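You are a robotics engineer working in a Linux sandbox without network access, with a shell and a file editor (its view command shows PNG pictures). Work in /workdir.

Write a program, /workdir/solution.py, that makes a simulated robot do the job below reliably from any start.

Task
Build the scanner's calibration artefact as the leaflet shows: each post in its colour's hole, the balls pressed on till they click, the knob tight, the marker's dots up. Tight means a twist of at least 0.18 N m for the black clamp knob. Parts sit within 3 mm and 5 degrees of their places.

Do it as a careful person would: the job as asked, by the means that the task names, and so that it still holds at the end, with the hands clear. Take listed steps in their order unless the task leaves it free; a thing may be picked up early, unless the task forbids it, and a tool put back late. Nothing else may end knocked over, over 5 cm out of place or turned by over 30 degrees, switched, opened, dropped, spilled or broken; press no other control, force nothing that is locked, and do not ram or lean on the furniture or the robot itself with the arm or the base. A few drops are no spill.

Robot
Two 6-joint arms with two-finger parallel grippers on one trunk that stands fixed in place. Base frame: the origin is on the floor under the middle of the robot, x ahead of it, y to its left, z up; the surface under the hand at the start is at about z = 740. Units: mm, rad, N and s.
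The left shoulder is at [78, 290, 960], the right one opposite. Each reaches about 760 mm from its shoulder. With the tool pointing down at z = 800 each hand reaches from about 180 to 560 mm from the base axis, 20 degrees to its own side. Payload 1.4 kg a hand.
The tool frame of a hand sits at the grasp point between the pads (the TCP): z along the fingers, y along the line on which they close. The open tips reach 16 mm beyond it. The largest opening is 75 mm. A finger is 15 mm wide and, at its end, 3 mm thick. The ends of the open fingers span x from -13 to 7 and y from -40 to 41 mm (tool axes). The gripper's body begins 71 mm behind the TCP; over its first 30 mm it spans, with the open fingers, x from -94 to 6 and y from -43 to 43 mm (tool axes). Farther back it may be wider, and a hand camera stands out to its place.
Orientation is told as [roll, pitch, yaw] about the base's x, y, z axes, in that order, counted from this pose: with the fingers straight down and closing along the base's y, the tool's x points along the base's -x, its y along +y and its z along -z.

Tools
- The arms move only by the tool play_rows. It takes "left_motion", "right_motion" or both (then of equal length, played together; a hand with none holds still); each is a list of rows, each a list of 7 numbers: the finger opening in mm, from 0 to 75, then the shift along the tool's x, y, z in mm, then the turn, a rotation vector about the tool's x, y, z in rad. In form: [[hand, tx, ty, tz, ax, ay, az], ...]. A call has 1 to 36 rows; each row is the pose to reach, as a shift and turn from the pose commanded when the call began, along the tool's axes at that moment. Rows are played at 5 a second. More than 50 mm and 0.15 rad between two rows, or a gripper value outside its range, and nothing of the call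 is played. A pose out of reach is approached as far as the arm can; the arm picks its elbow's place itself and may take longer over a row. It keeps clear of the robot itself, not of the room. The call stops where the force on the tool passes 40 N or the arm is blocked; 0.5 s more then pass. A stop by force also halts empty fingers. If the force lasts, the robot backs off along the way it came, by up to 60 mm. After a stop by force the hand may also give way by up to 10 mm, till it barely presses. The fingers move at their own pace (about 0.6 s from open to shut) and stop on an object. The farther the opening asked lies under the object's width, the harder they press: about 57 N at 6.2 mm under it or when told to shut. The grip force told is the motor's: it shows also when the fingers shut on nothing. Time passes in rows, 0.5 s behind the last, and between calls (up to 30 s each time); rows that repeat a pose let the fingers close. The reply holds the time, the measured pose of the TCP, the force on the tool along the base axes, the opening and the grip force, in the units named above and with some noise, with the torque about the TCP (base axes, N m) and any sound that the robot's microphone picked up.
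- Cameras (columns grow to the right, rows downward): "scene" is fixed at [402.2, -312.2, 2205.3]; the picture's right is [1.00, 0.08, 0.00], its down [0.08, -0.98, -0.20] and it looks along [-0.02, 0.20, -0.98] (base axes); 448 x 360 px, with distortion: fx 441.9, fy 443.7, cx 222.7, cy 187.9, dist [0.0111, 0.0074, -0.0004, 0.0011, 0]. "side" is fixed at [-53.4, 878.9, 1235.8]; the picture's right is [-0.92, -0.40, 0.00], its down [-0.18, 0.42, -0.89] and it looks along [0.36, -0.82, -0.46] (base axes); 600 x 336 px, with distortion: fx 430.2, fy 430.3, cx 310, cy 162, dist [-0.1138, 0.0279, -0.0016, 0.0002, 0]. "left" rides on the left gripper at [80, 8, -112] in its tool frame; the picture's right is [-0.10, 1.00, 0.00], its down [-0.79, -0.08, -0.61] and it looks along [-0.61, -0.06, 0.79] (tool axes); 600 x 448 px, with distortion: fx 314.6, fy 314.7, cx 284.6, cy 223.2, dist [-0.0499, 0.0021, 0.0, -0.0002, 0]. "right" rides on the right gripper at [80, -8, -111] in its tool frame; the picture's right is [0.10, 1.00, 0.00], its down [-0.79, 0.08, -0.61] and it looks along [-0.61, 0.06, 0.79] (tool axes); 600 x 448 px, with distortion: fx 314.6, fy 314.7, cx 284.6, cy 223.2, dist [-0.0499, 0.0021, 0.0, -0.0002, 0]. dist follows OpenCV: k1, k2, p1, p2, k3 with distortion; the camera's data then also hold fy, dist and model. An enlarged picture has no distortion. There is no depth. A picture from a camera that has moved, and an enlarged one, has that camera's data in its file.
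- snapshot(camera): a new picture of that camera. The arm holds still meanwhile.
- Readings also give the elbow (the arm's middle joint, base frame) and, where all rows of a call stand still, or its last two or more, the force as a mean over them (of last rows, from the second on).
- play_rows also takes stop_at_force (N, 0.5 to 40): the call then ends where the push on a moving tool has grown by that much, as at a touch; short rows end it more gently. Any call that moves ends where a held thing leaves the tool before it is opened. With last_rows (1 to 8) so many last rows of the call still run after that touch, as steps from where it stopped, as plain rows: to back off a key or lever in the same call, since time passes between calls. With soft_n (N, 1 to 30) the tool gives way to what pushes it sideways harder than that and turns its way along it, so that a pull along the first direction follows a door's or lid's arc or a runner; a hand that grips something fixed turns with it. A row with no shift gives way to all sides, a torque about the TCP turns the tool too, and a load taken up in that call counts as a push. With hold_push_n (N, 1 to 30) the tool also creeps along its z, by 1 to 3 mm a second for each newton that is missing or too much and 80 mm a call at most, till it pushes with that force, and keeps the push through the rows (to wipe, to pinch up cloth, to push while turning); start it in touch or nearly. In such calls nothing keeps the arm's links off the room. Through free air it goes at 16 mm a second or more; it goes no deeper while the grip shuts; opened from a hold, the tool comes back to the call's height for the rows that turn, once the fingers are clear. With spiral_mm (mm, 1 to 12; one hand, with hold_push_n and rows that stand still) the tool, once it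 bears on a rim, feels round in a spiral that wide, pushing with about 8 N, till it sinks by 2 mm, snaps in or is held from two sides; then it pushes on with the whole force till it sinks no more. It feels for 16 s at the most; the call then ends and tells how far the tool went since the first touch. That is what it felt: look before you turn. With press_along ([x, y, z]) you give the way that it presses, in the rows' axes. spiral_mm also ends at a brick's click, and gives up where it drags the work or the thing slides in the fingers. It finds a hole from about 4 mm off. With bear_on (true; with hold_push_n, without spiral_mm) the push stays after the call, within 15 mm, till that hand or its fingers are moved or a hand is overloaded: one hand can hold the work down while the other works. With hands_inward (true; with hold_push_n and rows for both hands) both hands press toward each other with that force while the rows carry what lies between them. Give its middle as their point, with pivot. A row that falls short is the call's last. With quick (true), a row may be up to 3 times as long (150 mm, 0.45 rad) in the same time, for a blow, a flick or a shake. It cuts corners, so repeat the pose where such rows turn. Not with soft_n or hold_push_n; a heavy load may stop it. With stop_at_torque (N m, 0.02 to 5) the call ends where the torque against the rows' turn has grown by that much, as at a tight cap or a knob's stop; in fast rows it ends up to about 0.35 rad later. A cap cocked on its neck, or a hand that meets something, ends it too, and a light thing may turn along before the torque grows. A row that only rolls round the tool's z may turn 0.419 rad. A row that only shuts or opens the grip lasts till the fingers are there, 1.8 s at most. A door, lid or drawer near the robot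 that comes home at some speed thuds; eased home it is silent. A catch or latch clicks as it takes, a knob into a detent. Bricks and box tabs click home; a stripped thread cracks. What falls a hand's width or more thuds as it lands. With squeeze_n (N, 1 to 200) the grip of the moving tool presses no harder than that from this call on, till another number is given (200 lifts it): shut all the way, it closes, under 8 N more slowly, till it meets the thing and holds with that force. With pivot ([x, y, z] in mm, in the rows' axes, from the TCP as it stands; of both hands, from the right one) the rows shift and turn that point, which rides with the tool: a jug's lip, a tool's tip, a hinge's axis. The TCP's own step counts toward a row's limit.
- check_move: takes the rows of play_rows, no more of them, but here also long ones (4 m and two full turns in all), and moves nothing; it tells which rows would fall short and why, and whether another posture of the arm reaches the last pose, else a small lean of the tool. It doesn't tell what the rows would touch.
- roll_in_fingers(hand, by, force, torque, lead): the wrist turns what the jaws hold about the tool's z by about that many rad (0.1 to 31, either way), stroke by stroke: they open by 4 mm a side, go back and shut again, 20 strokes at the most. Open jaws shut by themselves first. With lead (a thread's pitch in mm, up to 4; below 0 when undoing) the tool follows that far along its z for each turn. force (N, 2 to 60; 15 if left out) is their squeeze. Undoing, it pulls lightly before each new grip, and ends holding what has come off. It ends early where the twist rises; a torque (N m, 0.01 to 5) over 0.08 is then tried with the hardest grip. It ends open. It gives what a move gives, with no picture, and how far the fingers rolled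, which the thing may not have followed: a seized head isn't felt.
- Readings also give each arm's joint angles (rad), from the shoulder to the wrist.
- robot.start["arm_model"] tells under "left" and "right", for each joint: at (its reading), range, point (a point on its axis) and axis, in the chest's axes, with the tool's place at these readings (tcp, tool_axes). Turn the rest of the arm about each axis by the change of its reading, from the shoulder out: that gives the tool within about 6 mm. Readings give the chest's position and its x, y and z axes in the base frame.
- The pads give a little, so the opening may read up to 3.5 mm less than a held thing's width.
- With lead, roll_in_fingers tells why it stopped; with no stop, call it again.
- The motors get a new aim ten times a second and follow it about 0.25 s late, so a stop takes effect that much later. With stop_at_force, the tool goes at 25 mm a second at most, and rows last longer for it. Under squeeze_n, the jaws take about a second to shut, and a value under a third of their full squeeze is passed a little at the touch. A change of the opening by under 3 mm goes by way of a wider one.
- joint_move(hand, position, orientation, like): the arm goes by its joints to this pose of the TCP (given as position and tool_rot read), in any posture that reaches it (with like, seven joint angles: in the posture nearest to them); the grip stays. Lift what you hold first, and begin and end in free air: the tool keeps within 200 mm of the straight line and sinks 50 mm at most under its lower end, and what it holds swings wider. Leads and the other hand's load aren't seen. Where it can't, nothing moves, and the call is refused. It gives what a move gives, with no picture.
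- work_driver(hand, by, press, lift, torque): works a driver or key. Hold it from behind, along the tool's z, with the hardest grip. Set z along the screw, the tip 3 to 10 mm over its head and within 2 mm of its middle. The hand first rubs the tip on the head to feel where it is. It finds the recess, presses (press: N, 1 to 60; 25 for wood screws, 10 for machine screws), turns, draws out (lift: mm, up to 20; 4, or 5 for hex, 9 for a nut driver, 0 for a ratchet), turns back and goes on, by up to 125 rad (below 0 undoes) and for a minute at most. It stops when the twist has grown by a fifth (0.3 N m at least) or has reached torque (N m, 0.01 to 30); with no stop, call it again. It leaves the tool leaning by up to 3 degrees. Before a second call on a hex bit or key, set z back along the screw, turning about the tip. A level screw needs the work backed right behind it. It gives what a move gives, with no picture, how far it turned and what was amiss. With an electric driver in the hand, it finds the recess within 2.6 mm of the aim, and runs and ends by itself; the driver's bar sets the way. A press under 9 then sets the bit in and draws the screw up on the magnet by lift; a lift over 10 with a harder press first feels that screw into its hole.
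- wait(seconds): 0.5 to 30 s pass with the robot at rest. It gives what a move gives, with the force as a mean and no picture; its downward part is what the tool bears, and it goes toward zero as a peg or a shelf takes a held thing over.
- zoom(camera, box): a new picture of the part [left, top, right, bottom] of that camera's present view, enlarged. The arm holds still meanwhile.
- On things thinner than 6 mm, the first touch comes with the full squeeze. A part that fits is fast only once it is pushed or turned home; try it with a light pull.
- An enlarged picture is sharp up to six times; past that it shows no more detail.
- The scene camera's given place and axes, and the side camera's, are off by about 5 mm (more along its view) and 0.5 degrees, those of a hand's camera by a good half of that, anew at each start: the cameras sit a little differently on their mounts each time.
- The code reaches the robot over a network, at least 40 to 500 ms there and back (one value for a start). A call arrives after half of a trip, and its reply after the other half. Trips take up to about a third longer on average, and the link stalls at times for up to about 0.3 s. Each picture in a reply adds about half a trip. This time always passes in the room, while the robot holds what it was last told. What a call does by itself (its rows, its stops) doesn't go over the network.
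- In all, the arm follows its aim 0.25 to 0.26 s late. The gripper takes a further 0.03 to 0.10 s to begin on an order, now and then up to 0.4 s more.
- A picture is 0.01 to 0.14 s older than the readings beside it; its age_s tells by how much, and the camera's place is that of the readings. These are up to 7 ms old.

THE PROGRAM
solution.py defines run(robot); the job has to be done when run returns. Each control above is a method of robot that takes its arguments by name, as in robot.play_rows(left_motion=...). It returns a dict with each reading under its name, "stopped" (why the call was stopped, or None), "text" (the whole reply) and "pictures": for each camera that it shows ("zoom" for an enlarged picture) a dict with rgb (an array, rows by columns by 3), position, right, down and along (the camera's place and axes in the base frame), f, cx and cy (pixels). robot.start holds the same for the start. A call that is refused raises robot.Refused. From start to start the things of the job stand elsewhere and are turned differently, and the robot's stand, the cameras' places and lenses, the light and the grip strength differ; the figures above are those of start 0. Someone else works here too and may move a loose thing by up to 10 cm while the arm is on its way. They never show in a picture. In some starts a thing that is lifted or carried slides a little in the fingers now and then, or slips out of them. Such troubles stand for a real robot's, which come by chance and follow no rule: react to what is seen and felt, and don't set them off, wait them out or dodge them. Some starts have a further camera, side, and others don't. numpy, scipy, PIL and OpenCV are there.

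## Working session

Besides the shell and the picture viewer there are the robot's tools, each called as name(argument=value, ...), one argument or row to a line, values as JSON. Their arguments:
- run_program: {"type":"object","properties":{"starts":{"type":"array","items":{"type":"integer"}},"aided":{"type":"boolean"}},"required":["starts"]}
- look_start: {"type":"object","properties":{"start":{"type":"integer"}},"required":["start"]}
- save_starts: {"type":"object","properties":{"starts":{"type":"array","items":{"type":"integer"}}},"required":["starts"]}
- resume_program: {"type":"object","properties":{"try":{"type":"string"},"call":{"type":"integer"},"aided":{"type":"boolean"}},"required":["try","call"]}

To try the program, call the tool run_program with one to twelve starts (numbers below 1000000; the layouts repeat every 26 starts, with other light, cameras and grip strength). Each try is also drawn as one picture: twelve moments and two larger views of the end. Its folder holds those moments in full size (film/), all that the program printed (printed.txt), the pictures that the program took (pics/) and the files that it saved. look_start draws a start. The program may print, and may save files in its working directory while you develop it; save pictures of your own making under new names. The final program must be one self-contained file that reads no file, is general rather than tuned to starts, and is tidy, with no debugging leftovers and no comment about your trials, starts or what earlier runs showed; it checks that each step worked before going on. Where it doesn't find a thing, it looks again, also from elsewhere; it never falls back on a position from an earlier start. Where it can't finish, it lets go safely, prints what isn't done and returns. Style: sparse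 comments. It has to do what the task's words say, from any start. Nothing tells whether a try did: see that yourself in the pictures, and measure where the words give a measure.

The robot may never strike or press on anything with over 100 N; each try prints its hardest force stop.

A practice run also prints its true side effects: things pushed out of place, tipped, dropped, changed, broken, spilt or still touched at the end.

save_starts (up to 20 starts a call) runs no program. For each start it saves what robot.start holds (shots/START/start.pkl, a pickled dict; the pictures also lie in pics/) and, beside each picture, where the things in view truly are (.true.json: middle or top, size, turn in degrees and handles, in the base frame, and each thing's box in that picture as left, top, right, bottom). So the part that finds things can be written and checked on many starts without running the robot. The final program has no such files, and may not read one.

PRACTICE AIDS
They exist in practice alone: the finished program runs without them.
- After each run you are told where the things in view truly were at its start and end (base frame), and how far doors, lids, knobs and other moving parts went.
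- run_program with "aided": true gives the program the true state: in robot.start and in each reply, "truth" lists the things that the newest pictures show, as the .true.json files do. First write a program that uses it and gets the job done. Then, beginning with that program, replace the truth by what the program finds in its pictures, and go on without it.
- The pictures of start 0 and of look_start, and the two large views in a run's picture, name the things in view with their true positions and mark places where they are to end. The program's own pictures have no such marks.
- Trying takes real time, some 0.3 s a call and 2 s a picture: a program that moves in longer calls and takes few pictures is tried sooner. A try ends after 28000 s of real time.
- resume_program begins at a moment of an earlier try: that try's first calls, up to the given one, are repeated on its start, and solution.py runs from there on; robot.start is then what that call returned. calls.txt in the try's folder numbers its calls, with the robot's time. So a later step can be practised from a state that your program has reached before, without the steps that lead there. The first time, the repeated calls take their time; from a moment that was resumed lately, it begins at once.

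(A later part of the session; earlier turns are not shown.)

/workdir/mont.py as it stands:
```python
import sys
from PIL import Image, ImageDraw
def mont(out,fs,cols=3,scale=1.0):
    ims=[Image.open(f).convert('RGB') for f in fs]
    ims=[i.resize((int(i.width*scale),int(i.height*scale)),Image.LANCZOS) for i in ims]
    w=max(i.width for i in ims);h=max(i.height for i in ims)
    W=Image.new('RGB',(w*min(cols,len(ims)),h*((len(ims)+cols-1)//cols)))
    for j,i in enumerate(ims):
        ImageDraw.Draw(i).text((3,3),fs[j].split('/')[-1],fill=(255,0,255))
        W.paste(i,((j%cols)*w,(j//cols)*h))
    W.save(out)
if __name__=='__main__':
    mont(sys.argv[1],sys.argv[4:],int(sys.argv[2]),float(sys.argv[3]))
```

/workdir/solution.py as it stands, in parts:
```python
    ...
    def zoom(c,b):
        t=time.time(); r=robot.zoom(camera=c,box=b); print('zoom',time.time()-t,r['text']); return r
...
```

View /workdir/v/a.png

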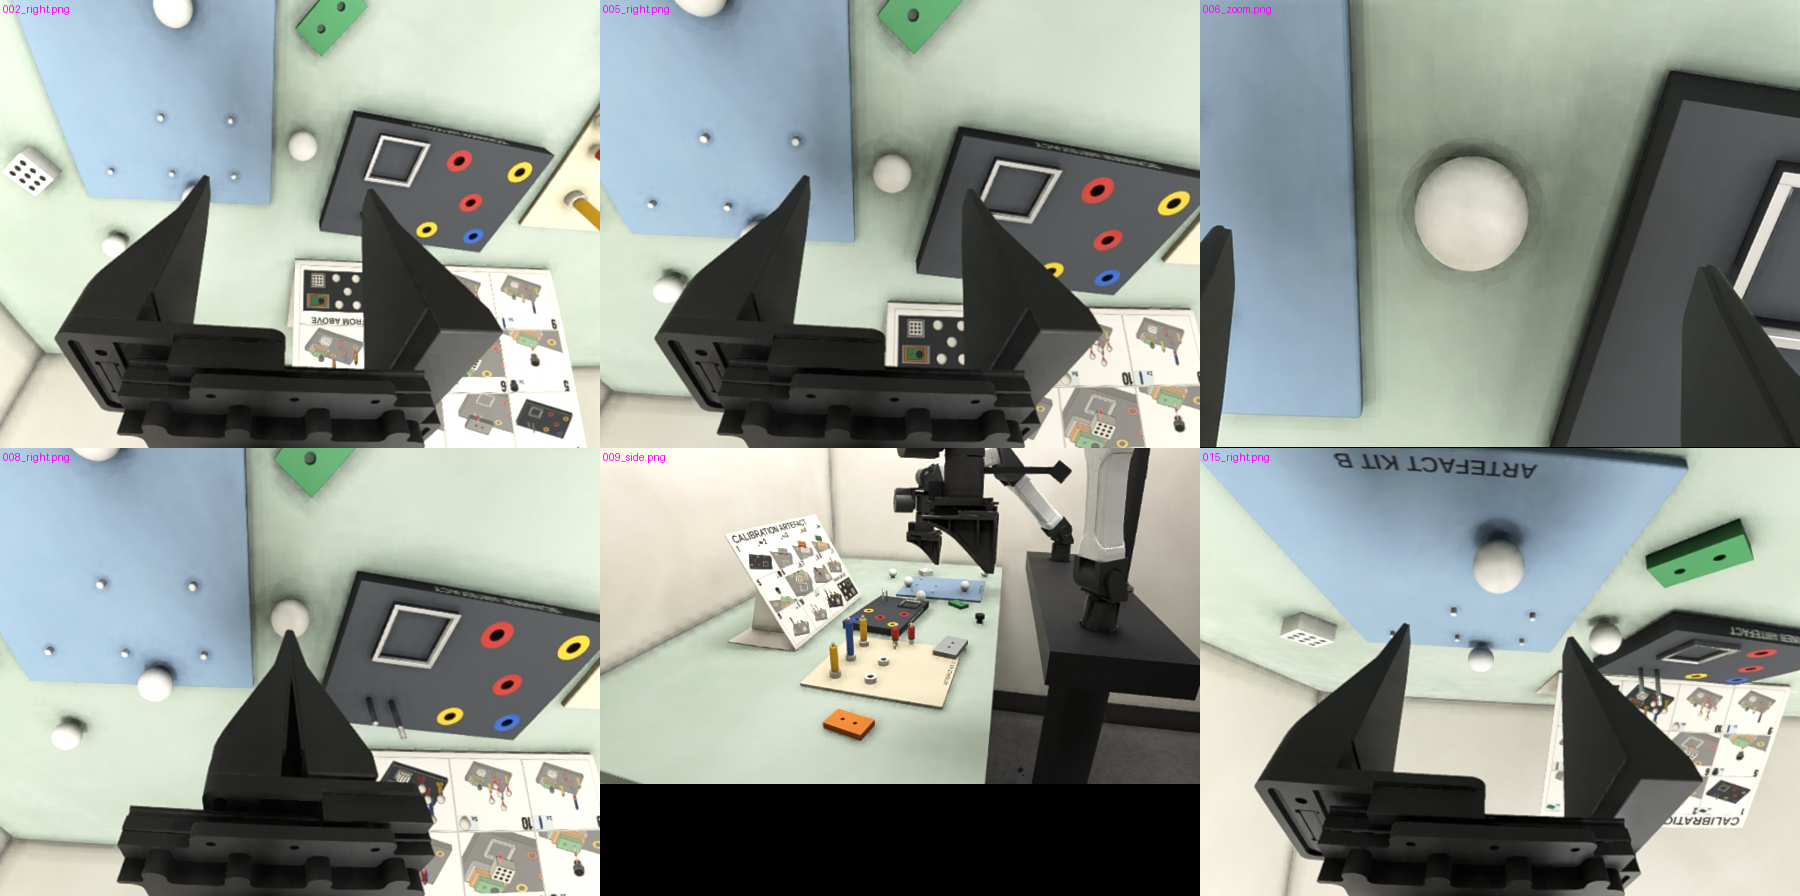

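```bash
cd /workdir; cat > k0.py <<'E'
import pickle,numpy as np
from scipy.spatial.transform import Rotation as Rot
np.set_printoptions(precision=3,suppress=True,linewidth=200)
def fk(m,q):
    P=np.array(m['point']);A=np.array(m['axis']);at=np.array(m['at'])
    T=np.eye(4);pts=[];ax=[]
    for i in range(7):
        pts.append(T[:3,:3]@P[i]+T[:3,3]);ax.append(T[:3,:3]@A[i])
        if i==2: continue
        R=Rot.from_rotvec(A[i]/np.linalg.norm(A[i])*(q[i]-at[i])).as_matrix()
        M=np.eye(4);M[:3,:3]=R;M[:3,3]=P[i]-R@P[i];T=T@M
    return T[:3,:3]@m['tcp']+T[:3,3],T[:3,:3]@np.array(m['tool_axes']).T,np.array(pts),np.array(ax)
for i in (0,9,16):
    s=pickle.load(open(f'shots/{i}/start.pkl','rb'))
    for h in('left','right'):
        p,R,pts,ax=fk(s['arm_model'][h],[0,0,0,np.pi/2,np.pi/2,np.pi/2,0])
        print(i,h,p,R.ravel(),s['chest position'])
        print(pts[[0,1,3,4,5,6]].ravel());
        if i==0:print(ax[[0,1,3,4,5,6]].ravel())
        c=s['pictures'][h]; Rt=Rot.from_euler('xyz',s[h+'_tool_rot']).as_matrix()@np.diag([-1,1,-1])
        print('  cam',Rt.T@(c['position']-s[h+'_position']),(Rt.T@np.array([c['right'],c['down'],c['along']]).T).T.ravel(),c['f'],c['fy'],c['cx'],c['cy'],c['dist'],c['rgb'].shape)
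s=pickle.load(open(f'shots/9/start.pkl','rb'))
for q in ([0.412, 0.712, 0.0, 0.899, 1.51, 1.564, 0.401],[0.356, -0.119, 0.0, 2.634, 0.031, 1.778, 0.272]):
    print(fk(s['arm_model']['right'],q)[0]+[0,0,960])
for i in range(20):
    s=pickle.load(open(f'shots/{i}/start.pkl','rb'))
    print(i,s['chest position'],{k:(c['rgb'].shape[:2],c['f']) for k,c in s['pictures'].items()})
E
python3 k0.py
```

```text
0 left [281.01  299.942  83.694] [-1.  0. -0.  0.  1. -0. -0. -0. -1.] [0.1, 0.1, 959.9]
[ 60.    300.    -40.9    79.96  299.952   0.     80.007 299.978 263.981 324.949 299.969 323.978 364.465 299.968 249.965 325.016 299.965 214.672]
[ 0.  0. -1.  0.  1.  0.  0.  1.  0.  0.  1. -0.  1. -0.  0.  0.  0.  1.]
  cam [  79.861    8.61  -112.009] [-0.097  0.995  0.001 -0.787 -0.076 -0.612 -0.609 -0.06   0.791] 314.6 314.7 284.6 223.2 [-0.05   0.002  0.    -0.     0.   ] (448, 600, 3)
0 right [ 280.985 -300.039   83.746] [-1. -0. -0. -0.  1. -0.  0. -0. -1.] [0.1, 0.1, 959.9]
[  60.    -300.     -40.9     80.008 -300.011   -0.      80.035 -299.998  264.047  325.035 -299.958  323.956  364.499 -300.009  249.953  324.992 -300.02   214.652]
[ 0.  0.  1. -0.  1.  0. -0.  1. -0. -0.  1. -0. -1. -0.  0. -0. -0. -1.]
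  cam [  80.598   -8.026 -111.122] [ 0.097  0.995  0.    -0.787  0.077 -0.613 -0.61   0.059  0.79 ] 314.6 314.7 284.6 223.2 [-0.05   0.002  0.    -0.     0.   ] (448, 600, 3)
9 left [280.947 300.003  83.665] [-1.  0.  0. -0.  1.  0. -0.  0. -1.] [-0.1, 0.1, 960.0]
[ 60.    300.    -40.9    79.962 299.945  -0.     79.966 299.95  263.977 324.972 299.91  324.002 364.508 299.974 249.95  324.953 299.948 214.701]
  cam [  79.092    7.549 -112.156] [-0.099  0.995  0.002 -0.788 -0.077 -0.611 -0.608 -0.062  0.791] 314.6 314.7 284.6 223.2 [-0.05   0.002  0.    -0.     0.   ] (448, 600, 3)
9 right [ 280.975 -299.998   83.762] [-1.  0.  0.  0.  1.  0.  0.  0. -1.] [-0.1, 0.1, 960.0]
[  60.    -300.     -40.9     80.03  -299.975    0.      79.983 -299.953  264.033  324.995 -299.97   324.008  364.456 -300.02   250.042  324.992 -299.966  214.704]
  cam [  80.172   -6.786 -111.451] [ 0.095  0.995  0.002 -0.787  0.076 -0.613 -0.61   0.057  0.791] 314.6 314.7 284.6 223.2 [-0.05   0.002  0.    -0.     0.   ] (448, 600, 3)
16 left [281.061 299.988  83.707] [-1.  0.  0. -0.  1. -0. -0. -0. -1.] [-0.2, -0.1, 960.0]
[ 60.    300.    -40.9    79.958 299.964   0.     79.938 300.003 264.044 324.96  299.995 324.047 364.535 300.02  250.017 325.04  299.992 214.727]
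  cam [  81.242    8.079 -112.038] [-0.096  0.995  0.    -0.788 -0.076 -0.611 -0.608 -0.059  0.791] 314.6 314.7 284.6 223.2 [-0.05   0.002  0.    -0.     0.   ] (448, 600, 3)
16 right [ 280.98  -299.999   83.661] [-1.  0.  0.  0.  1.  0. -0.  0. -1.] [-0.2, -0.1, 960.0]
[  60.    -300.     -40.9     80.018 -299.946   -0.      80.002 -300.013  264.032  324.98  -299.949  323.968  364.495 -299.991  250.033  324.981 -299.972  214.743]
  cam [  79.48    -8.704 -111.32 ] [ 0.097  0.995 -0.001 -0.789  0.077 -0.61  -0.607  0.06   0.792] 314.6 314.7 284.6 223.2 [-0.05   0.002  0.    -0.     0.   ] (448, 600, 3)
[ 422.979 -121.369  969.088]
[ 330.271 -223.643  837.116]
0 [0.1, 0.1, 959.9] {'scene': ((360, 448), 441.9), 'right': ((448, 600), 314.6), 'left': ((448, 600), 314.6), 'side': ((336, 600), 430.2)}
1 [-0.0, 0.1, 959.9] {'scene': ((360, 448), 372.3), 'right': ((448, 600), 314.6), 'left': ((448, 600), 314.6), 'side': ((336, 600), 402.3)}
2 [-0.1, -0.0, 960.1] {'scene': ((360, 448), 450.8), 'right': ((448, 600), 314.6), 'left': ((448, 600), 314.6), 'side': ((336, 600), 430.2)}
3 [0.1, 0.0, 960.1] {'scene': ((360, 448), 470.0), 'right': ((448, 600), 314.6), 'left': ((448, 600), 314.6), 'side': ((336, 600), 407.6)}
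4 [0.1, 0.0, 960.2] {'scene': ((360, 448), 493.4), 'right': ((448, 600), 314.6), 'left': ((448, 600), 314.6), 'side': ((336, 600), 430.2)}
5 [0.1, 0.1, 960.0] {'scene': ((360, 448), 487.6), 'right': ((448, 600), 314.6), 'left': ((448, 600), 314.6), 'side': ((336, 600), 430.2)}
6 [0.0, 0.0, 960.0] {'scene': ((360, 448), 396.6), 'right': ((448, 600), 314.6), 'left': ((448, 600), 314.6), 'side': ((336, 600), 376.6)}
7 [0.2, -0.1, 959.8] {'scene': ((360, 448), 397.8), 'right': ((448, 600), 314.6), 'left': ((448, 600), 314.6), 'side': ((336, 600), 395.2)}
8 [-0.0, 0.0, 960.1] {'scene': ((360, 448), 486.3), 'right': ((448, 600), 314.6), 'left': ((448, 600), 314.6), 'side': ((336, 600), 388.6)}
9 [-0.1, 0.1, 960.0] {'scene': ((360, 448), 347.0), 'right': ((448, 600), 314.6), 'left': ((448, 600), 314.6), 'side': ((336, 600), 379.3)}
10 [0.1, 0.1, 960.1] {'scene': ((360, 448), 412.0), 'right': ((448, 600), 314.6), 'left': ((448, 600), 314.6), 'side': ((336, 600), 409.4)}
11 [-0.1, 0.1, 960.0] {'scene': ((360, 448), 319.9), 'right': ((448, 600), 314.6), 'left': ((448, 600), 314.6), 'side': ((336, 600), 397.4)}
12 [0.0, -0.1, 960.1] {'scene': ((360, 448), 467.0), 'right': ((448, 600), 314.6), 'left': ((448, 600), 314.6), 'side': ((336, 600), 430.2)}
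13 [-0.0, -0.0, 960.2] {'scene': ((360, 448), 493.4), 'right': ((448, 600), 314.6), 'left': ((448, 600), 314.6), 'side': ((336, 600), 430.2)}
14 [0.0, -0.0, 960.0] {'scene': ((360, 448), 365.8), 'right': ((448, 600), 314.6), 'left': ((448, 600), 314.6), 'side': ((336, 600), 404.2)}
15 [0.0, 0.0, 960.0] {'scene': ((360, 448), 293.3), 'right': ((448, 600), 314.6), 'left': ((448, 600), 314.6), 'side': ((336, 600), 430.2)}
16 [-0.2, -0.1, 960.0] {'scene': ((360, 448), 335.0), 'right': ((448, 600), 314.6), 'left': ((448, 600), 314.6), 'side': ((336, 600), 430.2)}
17 [0.1, 0.1, 960.0] {'scene': ((360, 448), 493.4), 'right': ((448, 600), 314.6), 'left': ((448, 600), 314.6), 'side': ((336, 600), 429.9)}
18 [0.1, 0.0, 960.0] {'scene': ((360, 448), 493.4), 'right': ((448, 600), 314.6), 'left': ((448, 600), 314.6), 'side': ((336, 600), 359.5)}
19 [0.0, -0.0, 960.3] {'scene': ((360, 448), 420.8), 'right': ((448, 600), 314.6), 'left': ((448, 600), 314.6), 'side': ((336, 600), 430.2)}
```

```bash
mkdir -p /workdir/src; cd /workdir; cat > src/a_geom.py <<'E'
import itertools

import cv2
import numpy as np
from scipy import ndimage, optimize
from scipy.spatial.transform import Rotation

HANDS = ("left", "right")
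UP = np.array([0.0, 0.0, 1.0])
DOWN = np.diag([-1.0, 1.0, -1.0])


def unit(v):
    v = np.asarray(v, float)
    return v / np.maximum(np.linalg.norm(v, axis=-1, keepdims=True), 1e-12)


def norm(v):
    return float(np.linalg.norm(v))


def wrap(a, period=2 * np.pi):
    return (a + period / 2) % period - period / 2


def turn(v):
    return cv2.Rodrigues(np.asarray(v, float))[0]


def turn_of(R):
    return Rotation.from_matrix(R[:3, :3]).as_rotvec()


def rx(a):
    return turn([a, 0, 0])


def ry(a):
    return turn([0, a, 0])


def rz(a):
    return turn([0, 0, a])


def pose(p=(0, 0, 0), R=None):
    T = np.eye(4)
    T[:3, 3] = p
    if R is not None:
        T[:3, :3] = R
    return T


def inv(T):
    return pose(-T[:3, :3].T @ T[:3, 3], T[:3, :3].T)


def apply(T, P):
    return np.asarray(P, float) @ T[:3, :3].T + T[:3, 3]


def shifted(T, d):
    return pose(T[:3, 3] + d, T[:3, :3])


def twist(x):
    return pose(x[:3], turn(x[3:6]))


def gap(A, B):
    """Shift and turn from A to B, along A's axes."""
    D = inv(A) @ B
    return np.r_[D[:3, 3], turn_of(D)]


def between(A, B, t):
    return A @ twist(gap(A, B) * t)


def swing(a, b):
    """The least rotation that takes direction a to b."""
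    a, b = unit(a), unit(b)
    c = np.cross(a, b)
    if norm(c) < 1e-9:
        return np.eye(3) if a @ b > 0 else turn(np.pi * unit(np.cross(a, [0.6, 0.8, 0.1])))
    return turn(unit(c) * np.arctan2(norm(c), a @ b))


def angle(a, b):
    return float(np.arccos(np.clip(unit(a) @ unit(b), -1, 1)))


def heading(T):
    return float(np.arctan2(T[1, 0], T[0, 0]))


def tool_axes(yaw, lean=0.0, side=0.0):
    """Fingers down, leaning forward by lean about their closing line."""
    return rz(yaw) @ ry(-lean) @ rx(side) @ DOWN


# Arm: yaw, three pitch joints, a sideways joint and a roll.

SIDE = {"left": 1.0, "right": -1.0}
UPPER, FORE, FORE_BEND, WRIST = 264.0, 252.24, 0.2402, 74.0
WRIST_IN_TOOL = np.array([-44.0, 0.0, -166.3])
Q_LOW = np.array([-2.583, -1.536, 0.24, -1.536, 0.035, -2.059])
Q_HIGH = np.array([3.019, 2.059, 3.054, 1.536, 3.107, 2.059])


def arm_frames(hand, q):
    """Points and axes of the six joints, and the tool's pose."""
    s = SIDE[hand]
    R = rz(-s * q[0])
    foot = np.array([60.0, 300.0 * s, 960.0])
    shoulder = foot + 20 * R[:, 0]
    elbow = shoulder + R @ ry(q[1]) @ [0, 0, UPPER]
    knuckle = elbow + R @ ry(q[1] + q[2] - FORE_BEND) @ [0, 0, FORE]
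    R4 = R @ ry(q[1] + q[2] + q[3] - np.pi)
    wrist = knuckle - WRIST * R4[:, 2]
    R5 = R4 @ rx(s * (q[4] - np.pi / 2))
    tool = R5 @ rz(s * q[5]) @ DOWN
    points = np.array([foot, shoulder, elbow, knuckle, wrist, wrist])
    axes = np.array([-s * UP, R[:, 1], R[:, 1], R[:, 1], s * R4[:, 0], s * R5[:, 2]])
    return points, axes, pose(wrist - tool @ WRIST_IN_TOOL, tool)


def fk(hand, q):
    return arm_frames(hand, q)[2]


def ik(hand, T):
    """Joint angles for one pose or a stack of poses, and their margin to the joints' ends."""
    s = SIDE[hand]
    R = T[..., :3, :3]
    w = T[..., :3, 3] + R @ WRIST_IN_TOOL - [60.0, 300.0 * s, 960.0]
    yaw = np.arctan2(w[..., 1], w[..., 0])
    c, n = np.cos(yaw)[..., None], np.sin(yaw)[..., None]
    M = R @ DOWN
    row0, row1 = c * M[..., 0, :] + n * M[..., 1, :], c * M[..., 1, :] - n * M[..., 0, :]
    pitch = np.arctan2(row0[..., 2], M[..., 2, 2])
    side = -np.arcsin(np.clip(row1[..., 2], -1, 1))
    roll = np.arctan2(row1[..., 0], row1[..., 1])
    dr = np.hypot(w[..., 0], w[..., 1]) + WRIST * np.sin(pitch) - 20
    dz = w[..., 2] + WRIST * np.cos(pitch)
    cosine = (dr ** 2 + dz ** 2 - UPPER ** 2 - FORE ** 2) / (2 * UPPER * FORE)
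    bend = np.arccos(np.clip(cosine, -1, 1))
    q1 = np.arctan2(dr, dz) - np.arctan2(FORE * np.sin(bend), UPPER + FORE * np.cos(bend))
    q2 = bend + FORE_BEND
    q = np.stack([-s * yaw, q1, q2, pitch + np.pi - q1 - q2, s * side + np.pi / 2, s * roll], -1)
    room = np.minimum(q - Q_LOW, Q_HIGH - q)
    room[..., 2] = np.minimum((bend - 0.3) / 2 - np.maximum(cosine - 1, 0), Q_HIGH[2] - q2)
    return q, room.min(-1)


def jacobian(hand, q):
    points, axes, T = arm_frames(hand, q)
    return np.vstack([np.cross(axes, T[:3, 3] - points).T, axes.T])
E
cat > k1.py <<'E'
exec(open('src/a_geom.py').read())
np.set_printoptions(precision=3,suppress=True,linewidth=200)
q=[0.356, -0.119,2.634, 0.031, 1.778, 0.272]
T=fk('right',q);print(T,ik('right',T))
q=[0.499, 0.199,  1.679, 1.257, 1.581, 0.487]
T=fk('left',q);print(T,ik('left',T))
for z in(755,800,830,870):
  for roll in (0,90,-110):
    o=[]
    for lean in(-30,-15,0,10,20,30,40,50,60):
        rs=[]
        for r in range(100,820,5):
            R=ry(-np.radians(lean))@rz(np.radians(roll))@DOWN
            if ik('left',pose([60+r,300,z],R))[1]>0.06: rs.append(r)
        o.append(f'{lean}:{min(rs)}-{max(rs)}' if rs else '-')
    print(z,roll,' '.join(o))
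E
python3 k1.py
```

```text
[[  -0.81    -0.016    0.586  330.356]
 [  -0.021    1.      -0.001 -223.629]
 [  -0.586   -0.013   -0.81   837.095]
 [   0.       0.       0.       1.   ]] (array([ 0.356, -0.119,  2.634,  0.031,  1.778,  0.272]), np.float64(0.4199999999999995))
[[ -1.      0.012   0.011 302.581]
 [  0.012   1.      0.006 146.275]
 [ -0.011   0.006  -1.    961.149]
 [  0.      0.      0.      1.   ]] (array([0.499, 0.199, 1.679, 1.257, 1.581, 0.487]), np.float64(0.27900000000000014))
755 0 -30:100-345 -15:100-415 0:100-475 10:115-520 20:155-560 30:200-605 40:245-645 50:275-680 60:330-705
755 90 -30:100-375 -15:100-460 0:105-520 10:150-560 20:195-600 30:235-640 40:270-675 50:295-700 60:100-720
755 -110 -30:100-385 -15:100-470 0:125-535 10:165-575 20:210-615 30:250-655 40:280-685 50:315-710 60:100-725
800 0 -30:100-330 -15:100-410 0:100-470 10:100-515 20:120-555 30:175-600 40:230-640 50:275-675 60:310-710
800 90 -30:100-355 -15:100-450 0:100-515 10:115-555 20:170-600 30:220-640 40:265-675 50:300-705 60:100-725
800 -110 -30:100-360 -15:100-460 0:100-530 10:135-570 20:190-615 30:240-650 40:280-685 50:310-715 60:100-735
830 0 -30:100-310 -15:100-400 0:100-465 10:100-510 20:100-550 30:105-595 40:200-635 50:260-675 60:305-710
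830 90 -30:100-330 -15:100-435 0:100-510 10:100-550 20:100-595 30:195-635 40:255-670 50:295-705 60:325-730
830 -110 -30:100-340 -15:100-445 0:100-525 10:100-565 20:145-610 30:215-650 40:270-685 50:310-715 60:100-735
870 0 -30:100-280 -15:100-375 0:100-455 10:100-495 20:100-540 30:100-585 40:115-630 50:155-670 60:280-705
870 90 -30:100-290 -15:100-405 0:100-500 10:100-540 20:100-585 30:100-625 40:100-665 50:100-700 60:100-730
870 -110 -30:100-290 -15:100-415 0:100-515 10:100-555 20:100-600 30:100-640 40:100-680 50:100-710 60:100-735
```

```bash
cd /workdir; cat > src/b_arm0.py <<'E'


def read_pose(reply, hand):
    R = Rotation.from_euler("xyz", reply[hand + "_tool_rot"]).as_matrix() @ DOWN
    return pose(reply[hand + "_position"], R)


class Arm:
    def __init__(self, robot, hand):
        self.robot, self.hand = robot, hand
        self.take(robot.start)
        self.aim = self.T.copy()
        self.grip = 75.0

    def take(self, reply):
        self.reply = reply
        self.T = read_pose(reply, self.hand)
        self.q = np.delete(reply[self.hand + "_joint angles"], 2)
        self.force = np.array(reply[self.hand + "_force"])
        self.width = reply[self.hand + "_grip_width"]

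    def play(self, poses, grip=None, **options):
        if grip is not None:
            self.grip = grip
        for i in range(0, len(poses), 36):
            part = poses[i:i + 36]
            rows = [[float(self.grip), *map(float, gap(self.aim, T))] for T in part]
            reply = self.robot.play_rows(**{self.hand + "_motion": rows}, **options)
            self.take(reply)
            self.aim = part[-1].copy()
        return reply

    def line(self, A, B, step=45.0, spin=0.14):
        d = gap(A, B)
        n = max(1, int(np.ceil(max(norm(d[:3]) / step, norm(d[3:]) / spin))))
        return [between(A, B, (i + 1) / n) for i in range(n)]

    def arc(self, A, B):
        qa, qb = ik(self.hand, A)[0], ik(self.hand, B)[0]
        for n in range(1, 80):
            P = [A] + [fk(self.hand, qa + (qb - qa) * (i + 1) / n) for i in range(n)]
            d = np.array([gap(a, b) for a, b in zip(P, P[1:])])
            if np.linalg.norm(d[:, :3], axis=1).max() < 45 and np.linalg.norm(d[:, 3:], axis=1).max() < 0.14:
                return P[1:]
E
cat > src/x_dev.py <<'E'

import pickle, time
np.set_printoptions(precision=2, suppress=True, linewidth=200)
LOG = []
def keep(tag, **k):
    LOG.append(dict(tag=tag, **k))
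def dump():
    pickle.dump(LOG, open('log.pkl', 'wb'))
def short(r, h):
    extra = [l for l in r['text'].split('\n') if not l.startswith(('left_', 'right_', 'chest', 'time_s', 'left joints', 'right joints'))]
    return f"t={r['time_s']} p={r[h+'_position']} r={r[h+'_tool_rot']} F={r[h+'_force']} w={r[h+'_grip_width']} g={r[h+'_grasp_force']} {extra or ''} {r['stopped'] or ''}"
def shoot(robot, arm, cam=None, target=None, zoom=None, tag=''):
    cam = cam or arm.hand
    if zoom is None:
        r = robot.snapshot(camera=cam); p = r['pictures'][cam]
    else:
        c = robot.start['pictures'][cam]
        if cam in HANDS:
            T0 = read_pose(robot.start, cam)
            C = arm.T @ inv(T0) @ pose(c['position'], np.array([c['right'], c['down'], c['along']]).T)
        else:
            C = pose(c['position'], np.array([c['right'], c['down'], c['along']]).T)
        v = apply(inv(C), target); H, W = c['rgb'].shape[:2]
        u = v[:2] / v[2] * c['f'] + [c['cx'], c['cy']]
        w, h = W / zoom / 2, H / zoom / 2
        u = np.clip(u, [w, h], [W - w, H - h])
        r = robot.zoom(camera=cam, box=[int(u[0] - w), int(u[1] - h), int(u[0] + w), int(u[1] + h)]); p = r['pictures']['zoom']
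    keep(tag, cam=cam, pic=p, T=None if arm is None else arm.T.copy(), q=None if arm is None else arm.q.copy(), truth=r.get('truth'))
    return p
E
cat > build.sh <<'E'
#!/bin/sh
cd /workdir/src; cat "$@" > ../solution.py; cd ..; python3 -m py_compile solution.py
E
chmod +x build.sh
cat > src/e1.py <<'E'

def run(robot):
    L, R = Arm(robot, 'left'), Arm(robot, 'right')
    def go(a, T, **k):
        assert ik(a.hand, T)[1] > 0.02, (T, ik(a.hand, T))
        r = a.play(a.arc(a.aim, T), **k); print(a.hand, 'err', (a.T[:3,3]-T[:3,3]), np.degrees(gap(T, a.T)[3:])); return r
    # lying ball from low, from two sides
    ball = np.array([314, -466, 756.])
    for yaw, lean in ((-0.6, 0.5), (-1.8, 0.3), (0.5, 0.4)):
        A = tool_axes(yaw, lean)
        go(R, pose(ball + [0, 0, 130], A))
        go(R, pose(ball + A @ [0, 0, -55] + [0,0,8], A))
        shoot(robot, R, target=ball, zoom=3.0, tag='ball')
        go(R, pose(ball + [0, 0, 130], A))
    # the base from several places
    for p, yaw, lean in (([440, -60, 900], 0.5, 0.2), ([470, 0, 850], 0.5, 0.5), ([480, -80, 860], 1.4, 0.3), ([470, 20, 860], -0.4, 0.5)):
        go(R, pose(p, tool_axes(yaw, lean)))
        shoot(robot, R, tag='base')
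        shoot(robot, R, target=[550,20,770], zoom=2.0, tag='base')
    go(R, pose([400, -100, 900], tool_axes(0.5, 0.3)))
    # small steps
    T0 = R.aim.copy()
    for d in ([0,0,0],[1,0,0],[2,0,0],[4,0,0],[6,0,0],[9,0,0],[12,0,0],[10,0,0],[6,0,0],[0,0,0],[0,3,0],[0,6,0],[0,9,0],[0,6,0],[0,0,0],[0,0,3],[0,0,6],[0,0,10],[0,0,5],[0,0,0],[0,0,-5],[0,0,0]):
        r = R.play([shifted(T0, d)]); print(d, R.T[:3,3]-T0[:3,3], np.degrees(gap(T0, R.T)[3:]), R.force, np.degrees(R.q-ik('right',R.aim)[0]))
    q0 = ik('right', T0)[0]
    for trial in range(3):
        R.play([shifted(T0, np.random.uniform(-20, 20, 3))])
        amp = np.array([0.02,0.02,0.02,0.04,0.04,0.04])
        P = [fk('right', q0 + amp * k) for k in (1, -0.8, 0.6, -0.45, 0.3, -0.15, 0)]
        R.play(P); print('dither', R.T[:3,3]-T0[:3,3], np.degrees(gap(T0, R.T)[3:]), R.force, np.degrees(R.q-q0))
    r = robot.wait(seconds=2); R.take(r); print('wait', R.T[:3,3]-T0[:3,3])
    # the right hand seen by the left camera
    go(R, pose([400, -60, 880], tool_axes(0, 0)))
    go(L, pose([390, 240, 900], tool_axes(-np.pi/2, 1.0)))
    shoot(robot, L, tag='hand')
    shoot(robot, None, cam='side', target=[400,-60,950], zoom=3, tag='hand')
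    shoot(robot, None, cam='scene', target=[400,-60,950], zoom=3, tag='hand')
    dump()
E
./build.sh a_geom.py b_arm0.py x_dev.py e1.py; python3 - <<'E'
exec(open('/workdir/src/a_geom.py').read())
ball = np.array([314, -466, 756.])
for yaw, lean in ((-0.6, 0.5), (-1.8, 0.3), (0.5, 0.4)):
    A = tool_axes(yaw, lean); print(ik('right',pose(ball + [0, 0, 130], A))[1],ik('right',pose(ball + A @ [0, 0, -55] + [0,0,8], A))[1])
for p, yaw, lean in (([440, -60, 900], 0.5, 0.2), ([470, 0, 850], 0.5, 0.5), ([480, -80, 860], 1.4, 0.3), ([470, 20, 860], -0.4, 0.5)):
    print(ik('right',pose(p, tool_axes(yaw, lean)))[1])
print(ik('left',pose([390, 240, 900], tool_axes(-np.pi/2, 1.0))),ik('right',pose([400, -60, 880], tool_axes(0, 0))))
E
```

```text
0.7282248214212981 0.463245531391844
0.6683060935832454 0.7758947916218788
0.7553927370875146 0.7831618541175005
0.30797330655036836
0.4371633402473887
0.32243402118873554
0.1991049194416635
(array([-0.16857665,  0.40398969,  1.83318659,  1.16000253,  0.59250789,
       -1.87595153]), np.float64(0.18304846812519382)) (array([0.55859932, 0.76297463, 1.1692942 , 1.20932383, 1.57079633,
       0.55859932]), np.float64(0.31454709773704226))
```

run_program(
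  starts=[9],
  aided=true,
)

```text
start 9: the program crashed; ended at 48 s after 49 calls; force stops 0; side effects: none; picture: runs/004_start9/film.png
truly, at the start (base frame, mm): artefact base middle [551.0, 61.0, 775.0], turned -97.0 degrees; long post middle [552.0, 339.0, 796.0], turned -92.0 degrees; medium post middle [555.0, 414.0, 785.0], turned -92.0 degrees; short post middle [479.0, 246.0, 774.0], turned 71.0 degrees; medium post middle [550.0, 265.0, 785.0], turned -92.0 degrees; short post middle [444.0, 229.0, 774.0], turned -144.0 degrees; large step block middle [350.0, 238.0, 754.0], turned 79.0 degrees; medium step block middle [470.0, 550.0, 746.0], turned -11.0 degrees; small step block middle [372.0, -86.0, 746.0], turned -40.0 degrees; dot marker block middle [546.0, -431.0, 751.0], turned 36.0 degrees; reference ball middle [566.0, -226.0, 766.0], turned -147.0 degrees; reference ball middle [368.0, -220.0, 766.0], turned -81.0 degrees; reference ball middle [661.0, -357.0, 758.0], turned 163.0 degrees; reference ball middle [494.0, -100.0, 758.0], turned 97.0 degrees; reference ball middle [314.0, -466.0, 754.0], turned -27.0 degrees; black clamp knob middle [299.0, 36.0, 752.0], turned 19.0 degrees
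truly, at the end (base frame, mm): artefact base middle [551.0, 61.0, 775.0], turned -97.0 degrees; long post middle [552.0, 339.0, 796.0], turned -92.0 degrees; medium post middle [555.0, 414.0, 785.0], turned -92.0 degrees; short post middle [479.0, 246.0, 774.0], turned 71.0 degrees; medium post middle [550.0, 265.0, 785.0], turned -92.0 degrees; short post middle [444.0, 229.0, 774.0], turned -144.0 degrees; large step block middle [350.0, 238.0, 754.0], turned 79.0 degrees; medium step block middle [470.0, 550.0, 746.0], turned -11.0 degrees; small step block middle [372.0, -86.0, 746.0], turned -40.0 degrees; dot marker block middle [546.0, -431.0, 751.0], turned 36.0 degrees; reference ball middle [566.0, -226.0, 766.0], turned -147.0 degrees; reference ball middle [368.0, -220.0, 766.0], turned -81.0 degrees; reference ball middle [661.0, -357.0, 758.0], turned 163.0 degrees; reference ball middle [494.0, -100.0, 758.0], turned 97.0 degrees; reference ball middle [314.0, -466.0, 754.0], turned -27.0 degrees; black clamp knob middle [299.0, 36.0, 752.0], turned 19.0 degrees
  0.68  0.78]
[9, 0, 0] [ 0.9 -2.  -6.1] [0.61 1.2  0.32] [-4.2 -1.1 -1.9] [ 0.59 -0.34  1.8  -0.29  0.75  0.87]
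[12, 0, 0] [ 6.3 -1.2 -2. ] [0.62 0.29 0.33] [-6.4 -2.3 -1.1] [ 0.46 -0.9   1.58 -0.54  0.7   0.85]
[10, 0, 0] [ 6.8 -1.1 -1.5] [0.66 0.23 0.27] [-4.1  0.  -1.7] [ 0.32 -0.53  0.92 -0.37  0.77  0.54]
[6, 0, 0] [ 6.8 -0.7 -1.1] [0.64 0.12 0.22] [ 0.4  0.7 -0.8] [ 0.03  0.22 -0.03 -0.05  0.68  0.38]
[0, 0, 0] [ 2.1 -1.5 -4.9] [0.65 0.92 0.05] [5.7 3.3 1.1] [-0.07  1.26 -0.8   0.41  0.55 -0.05]
[0, 3, 0] [ 1.9 -1.1 -4.9] [0.65 0.92 0.05] [ 4.8  2.2 -0.2] [-0.4   0.94 -0.34  0.27  0.44 -0.41]
[0, 6, 0] [ 0.8  0.2 -4.8] [ 0.51  0.92 -0.22] [ 1.4 -0.6 -0.3] [-0.55  0.6   0.13  0.13  0.33 -0.72]
[0, 9, 0] [-0.2  2.8 -4.7] [ 0.42  0.86 -0.33] [-0.8 -2.  -1.3] [-0.52  0.27  0.61 -0.02  0.22 -0.85]
[0, 6, 0] [-0.2  2.8 -4.7] [ 0.45  0.92 -0.22] [ 1.3  0.2 -0.9] [-0.26  0.6   0.13  0.13  0.33 -0.49]
[0, 0, 0] [ 0.7  0.7 -4.9] [ 0.5   0.86 -0.06] [ 5.3  3.5 -0.3] [ 0.21  1.26 -0.8   0.41  0.55  0.24]
[0, 0, 3] [ 0.8  0.5 -4.8] [ 0.5   0.86 -0.06] [ 4.5  4.5 -0.9] [ 0.21  1.42 -0.32 -0.23  0.55  0.12]
[0, 0, 6] [ 0.8  0.4 -4.7] [ 0.5   0.86 -0.06] [ 3.9  2.2 -1.9] [ 0.21  1.57  0.17 -0.87  0.55  0.12]
[0, 0, 10] [-1.1 -0.6 -3.4] [ 0.5   1.26 -0.06] [ 0.6  1.5 -3.3] [ 0.21  1.53  0.83 -1.09  0.55  0.12]
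[0, 0, 5] [-2.1 -1.2 -3.8] [ 0.5   1.49 -0.06] [ 3.   2.7 -1.5] [0.21 1.29 0.01 0.15 0.55 0.12]
[0, 0, 0] [-0.8 -0.6 -3.7] [ 0.5   1.2  -0.06] [6.  4.5 1.7] [ 0.21  1.03 -0.69  0.93  0.55  0.12]
[0, 0, -5] [-0.5 -0.6 -6.5] [ 0.5   0.97 -0.06] [5.7 4.5 2.2] [ 0.21  0.76 -0.89  1.07  0.55  0.12]
[0, 0, 0] [-0.1 -0.5 -6.4] [0.53 0.8  0.05] [ 3.3  2.1 -0.6] [ 0.21  1.03 -0.11 -0.16  0.55  0.12]
Traceback (most recent call last):
  File "solution.py", line 261, in run
    R.play(P); print('dither', R.T[:3,3]-T0[:3,3], np.degrees(gap(T0, R.T)[3:]), R.force, np.degrees(R.q-q0))
    ~~~~~~^^^
  File "solution.py", line 186, in play
    reply = self.robot.play_rows(**{self.hand + "_motion": rows}, **options)
Refused: row 2 steps farther than a row can; nothing moved
```

```bash
cd /workdir; cat runs/004*/printed.txt | cut -c1-200; python3 mont.py v/a.png 3 1 $(ls runs/004*/pics/*.png | grep -v /000_ | sed -n '1,3p;12,14p')
```

```text
right err [-12.8   1.4  -5.7] [ 0.64  3.93 -1.74]
right err [-13.04   1.81  -0.47] [ 0.62  3.03 -0.38]
right err [  8.1 -10.8   0.5] [ 0.54 -3.15 -0.23]
right err [-0.3  1.7 -0.7] [-1.3   0.81 -1.64]
right err [-4.19  1.97  4.16] [ 1.15  1.47 -1.17]
right err [ 9.6 -1.3 -5.4] [-1.94  0.03  1.15]
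right err [-2.3  0.2 -2.7] [-0.4   1.69  2.57]
right err [-7.2   5.57  2.94] [-1.3   1.81  1.36]
right err [  6.2 -10.2  -3.8] [ 2.02 -0.32 -1.31]
right err [-0.8  0.   3.3] [-1.58 -1.36 -1.75]
right err [-4.8 -5.1 12.3] [-0.91  1.38 -0.96]
right err [1.7 0.9 6.6] [2.38 0.15 2.13]
right err [-0.3  0.8  6.5] [-1.58  0.87 -1.86]
right err [-1.8 -1.  -5.4] [1.64 1.62 2.46]
[0, 0, 0] [-1.   0.9 -6.2] [0.68 1.09 0.54] [5.9 4.4 1. ] [ 0.38  1.26 -0.51  0.41  0.73  0.81]
[1, 0, 0] [-0.9  0.8 -6.3] [0.65 1.21 0.43] [ 3.9  4.7 -0.1] [ 0.46  1.08 -0.25  0.34  0.75  0.88]
[2, 0, 0] [-0.3 -0.1 -6. ] [0.61 1.15 0.32] [4.2 3.8 0.3] [0.48 0.9  0.01 0.26 0.71 0.78]
[4, 0, 0] [-0.  -0.6 -6.5] [0.65 1.21 0.43] [1.4 3.7 0. ] [0.39 0.59 0.53 0.11 0.76 0.81]
[6, 0, 0] [ 0.6 -1.8 -6.1] [0.61 1.2  0.32] [-0.5  1.7 -0.4] [ 0.43  0.22  1.   -0.05  0.68  0.78]
[9, 0, 0] [ 0.9 -2.  -6.1] [0.61 1.2  0.32] [-4.2 -1.1 -1.9] [ 0.59 -0.34  1.8  -0.29  0.75  0.87]
[12, 0, 0] [ 6.3 -1.2 -2. ] [0.62 0.29 0.33] [-6.4 -2.3 -1.1] [ 0.46 -0.9   1.58 -0.54  0.7   0.85]
[10, 0, 0] [ 6.8 -1.1 -1.5] [0.66 0.23 0.27] [-4.1  0.  -1.7] [ 0.32 -0.53  0.92 -0.37  0.77  0.54]
[6, 0, 0] [ 6.8 -0.7 -1.1] [0.64 0.12 0.22] [ 0.4  0.7 -0.8] [ 0.03  0.22 -0.03 -0.05  0.68  0.38]
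[0, 0, 0] [ 2.1 -1.5 -4.9] [0.65 0.92 0.05] [5.7 3.3 1.1] [-0.07  1.26 -0.8   0.41  0.55 -0.05]
[0, 3, 0] [ 1.9 -1.1 -4.9] [0.65 0.92 0.05] [ 4.8  2.2 -0.2] [-0.4   0.94 -0.34  0.27  0.44 -0.41]
[0, 6, 0] [ 0.8  0.2 -4.8] [ 0.51  0.92 -0.22] [ 1.4 -0.6 -0.3] [-0.55  0.6   0.13  0.13  0.33 -0.72]
[0, 9, 0] [-0.2  2.8 -4.7] [ 0.42  0.86 -0.33] [-0.8 -2.  -1.3] [-0.52  0.27  0.61 -0.02  0.22 -0.85]
[0, 6, 0] [-0.2  2.8 -4.7] [ 0.45  0.92 -0.22] [ 1.3  0.2 -0.9] [-0.26  0.6   0.13  0.13  0.33 -0.49]
[0, 0, 0] [ 0.7  0.7 -4.9] [ 0.5   0.86 -0.06] [ 5.3  3.5 -0.3] [ 0.21  1.26 -0.8   0.41  0.55  0.24]
[0, 0, 3] [ 0.8  0.5 -4.8] [ 0.5   0.86 -0.06] [ 4.5  4.5 -0.9] [ 0.21  1.42 -0.32 -0.23  0.55  0.12]
[0, 0, 6] [ 0.8  0.4 -4.7] [ 0.5   0.86 -0.06] [ 3.9  2.2 -1.9] [ 0.21  1.57  0.17 -0.87  0.55  0.12]
[0, 0, 10] [-1.1 -0.6 -3.4] [ 0.5   1.26 -0.06] [ 0.6  1.5 -3.3] [ 0.21  1.53  0.83 -1.09  0.55  0.12]
[0, 0, 5] [-2.1 -1.2 -3.8] [ 0.5   1.49 -0.06] [ 3.   2.7 -1.5] [0.21 1.29 0.01 0.15 0.55 0.12]
[0, 0, 0] [-0.8 -0.6 -3.7] [ 0.5   1.2  -0.06] [6.  4.5 1.7] [ 0.21  1.03 -0.69  0.93  0.55  0.12]
[0, 0, -5] [-0.5 -0.6 -6.5] [ 0.5   0.97 -0.06] [5.7 4.5 2.2] [ 0.21  0.76 -0.89  1.07  0.55  0.12]
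[0, 0, 0] [-0.1 -0.5 -6.4] [0.53 0.8  0.05] [ 3.3  2.1 -0.6] [ 0.21  1.03 -0.11 -0.16  0.55  0.12]
Traceback (most recent call last):
  File "solution.py", line 261, in run
    R.play(P); print('dither', R.T[:3,3]-T0[:3,3], np.degrees(gap(T0, R.T)[3:]), R.force, np.degrees(R.q-q0))
    ~~~~~~^^^
  File "solution.py", line 186, in play
    reply = self.robot.play_rows(**{self.hand + "_motion": rows}, **options)
Refused: row 2 steps farther than a row can; nothing moved
```

View /workdir/v/a.png

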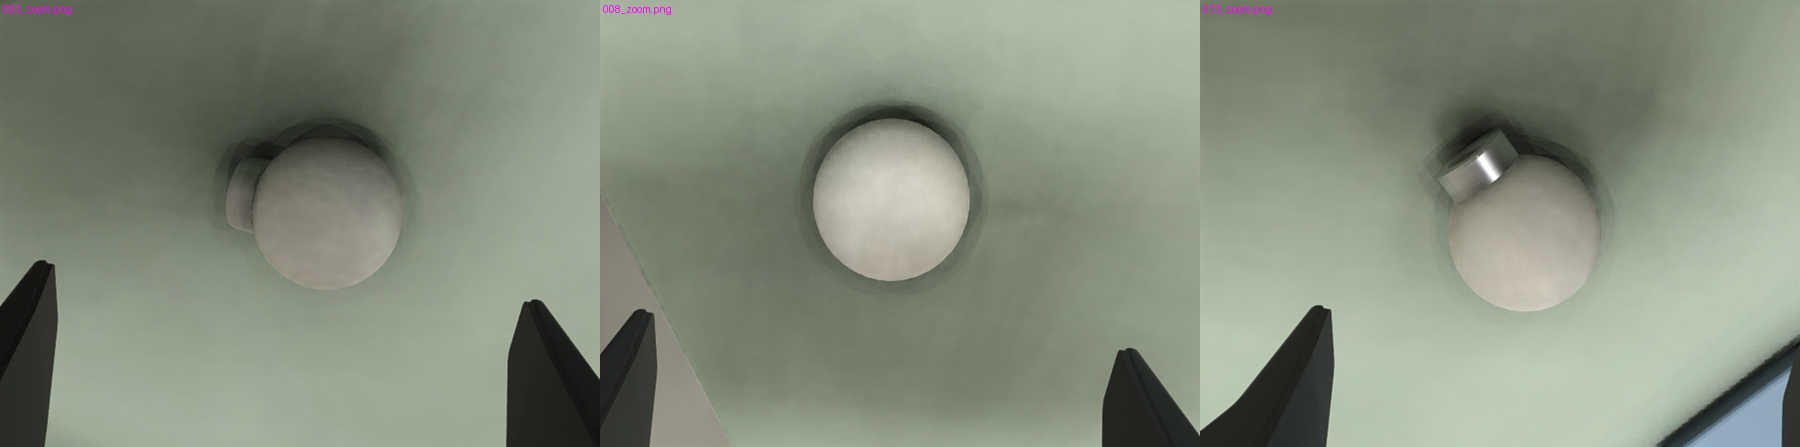

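```bash
cd /workdir; ls runs/004*/pics/*.png | grep -v /000_ | xargs -n1 basename | tr '\n' ' '; python3 mont.py v/a.png 3 1 $(ls runs/004*/pics/*.png | grep -v /000_ | sed -n '4p;5p;7p;9p;10p;11p')
```

```text
003_zoom.png 008_zoom.png 013_zoom.png 017_right.png 018_zoom.png 020_right.png 021_zoom.png 023_right.png 024_zoom.png 027_right.png 028_zoom.png 
```

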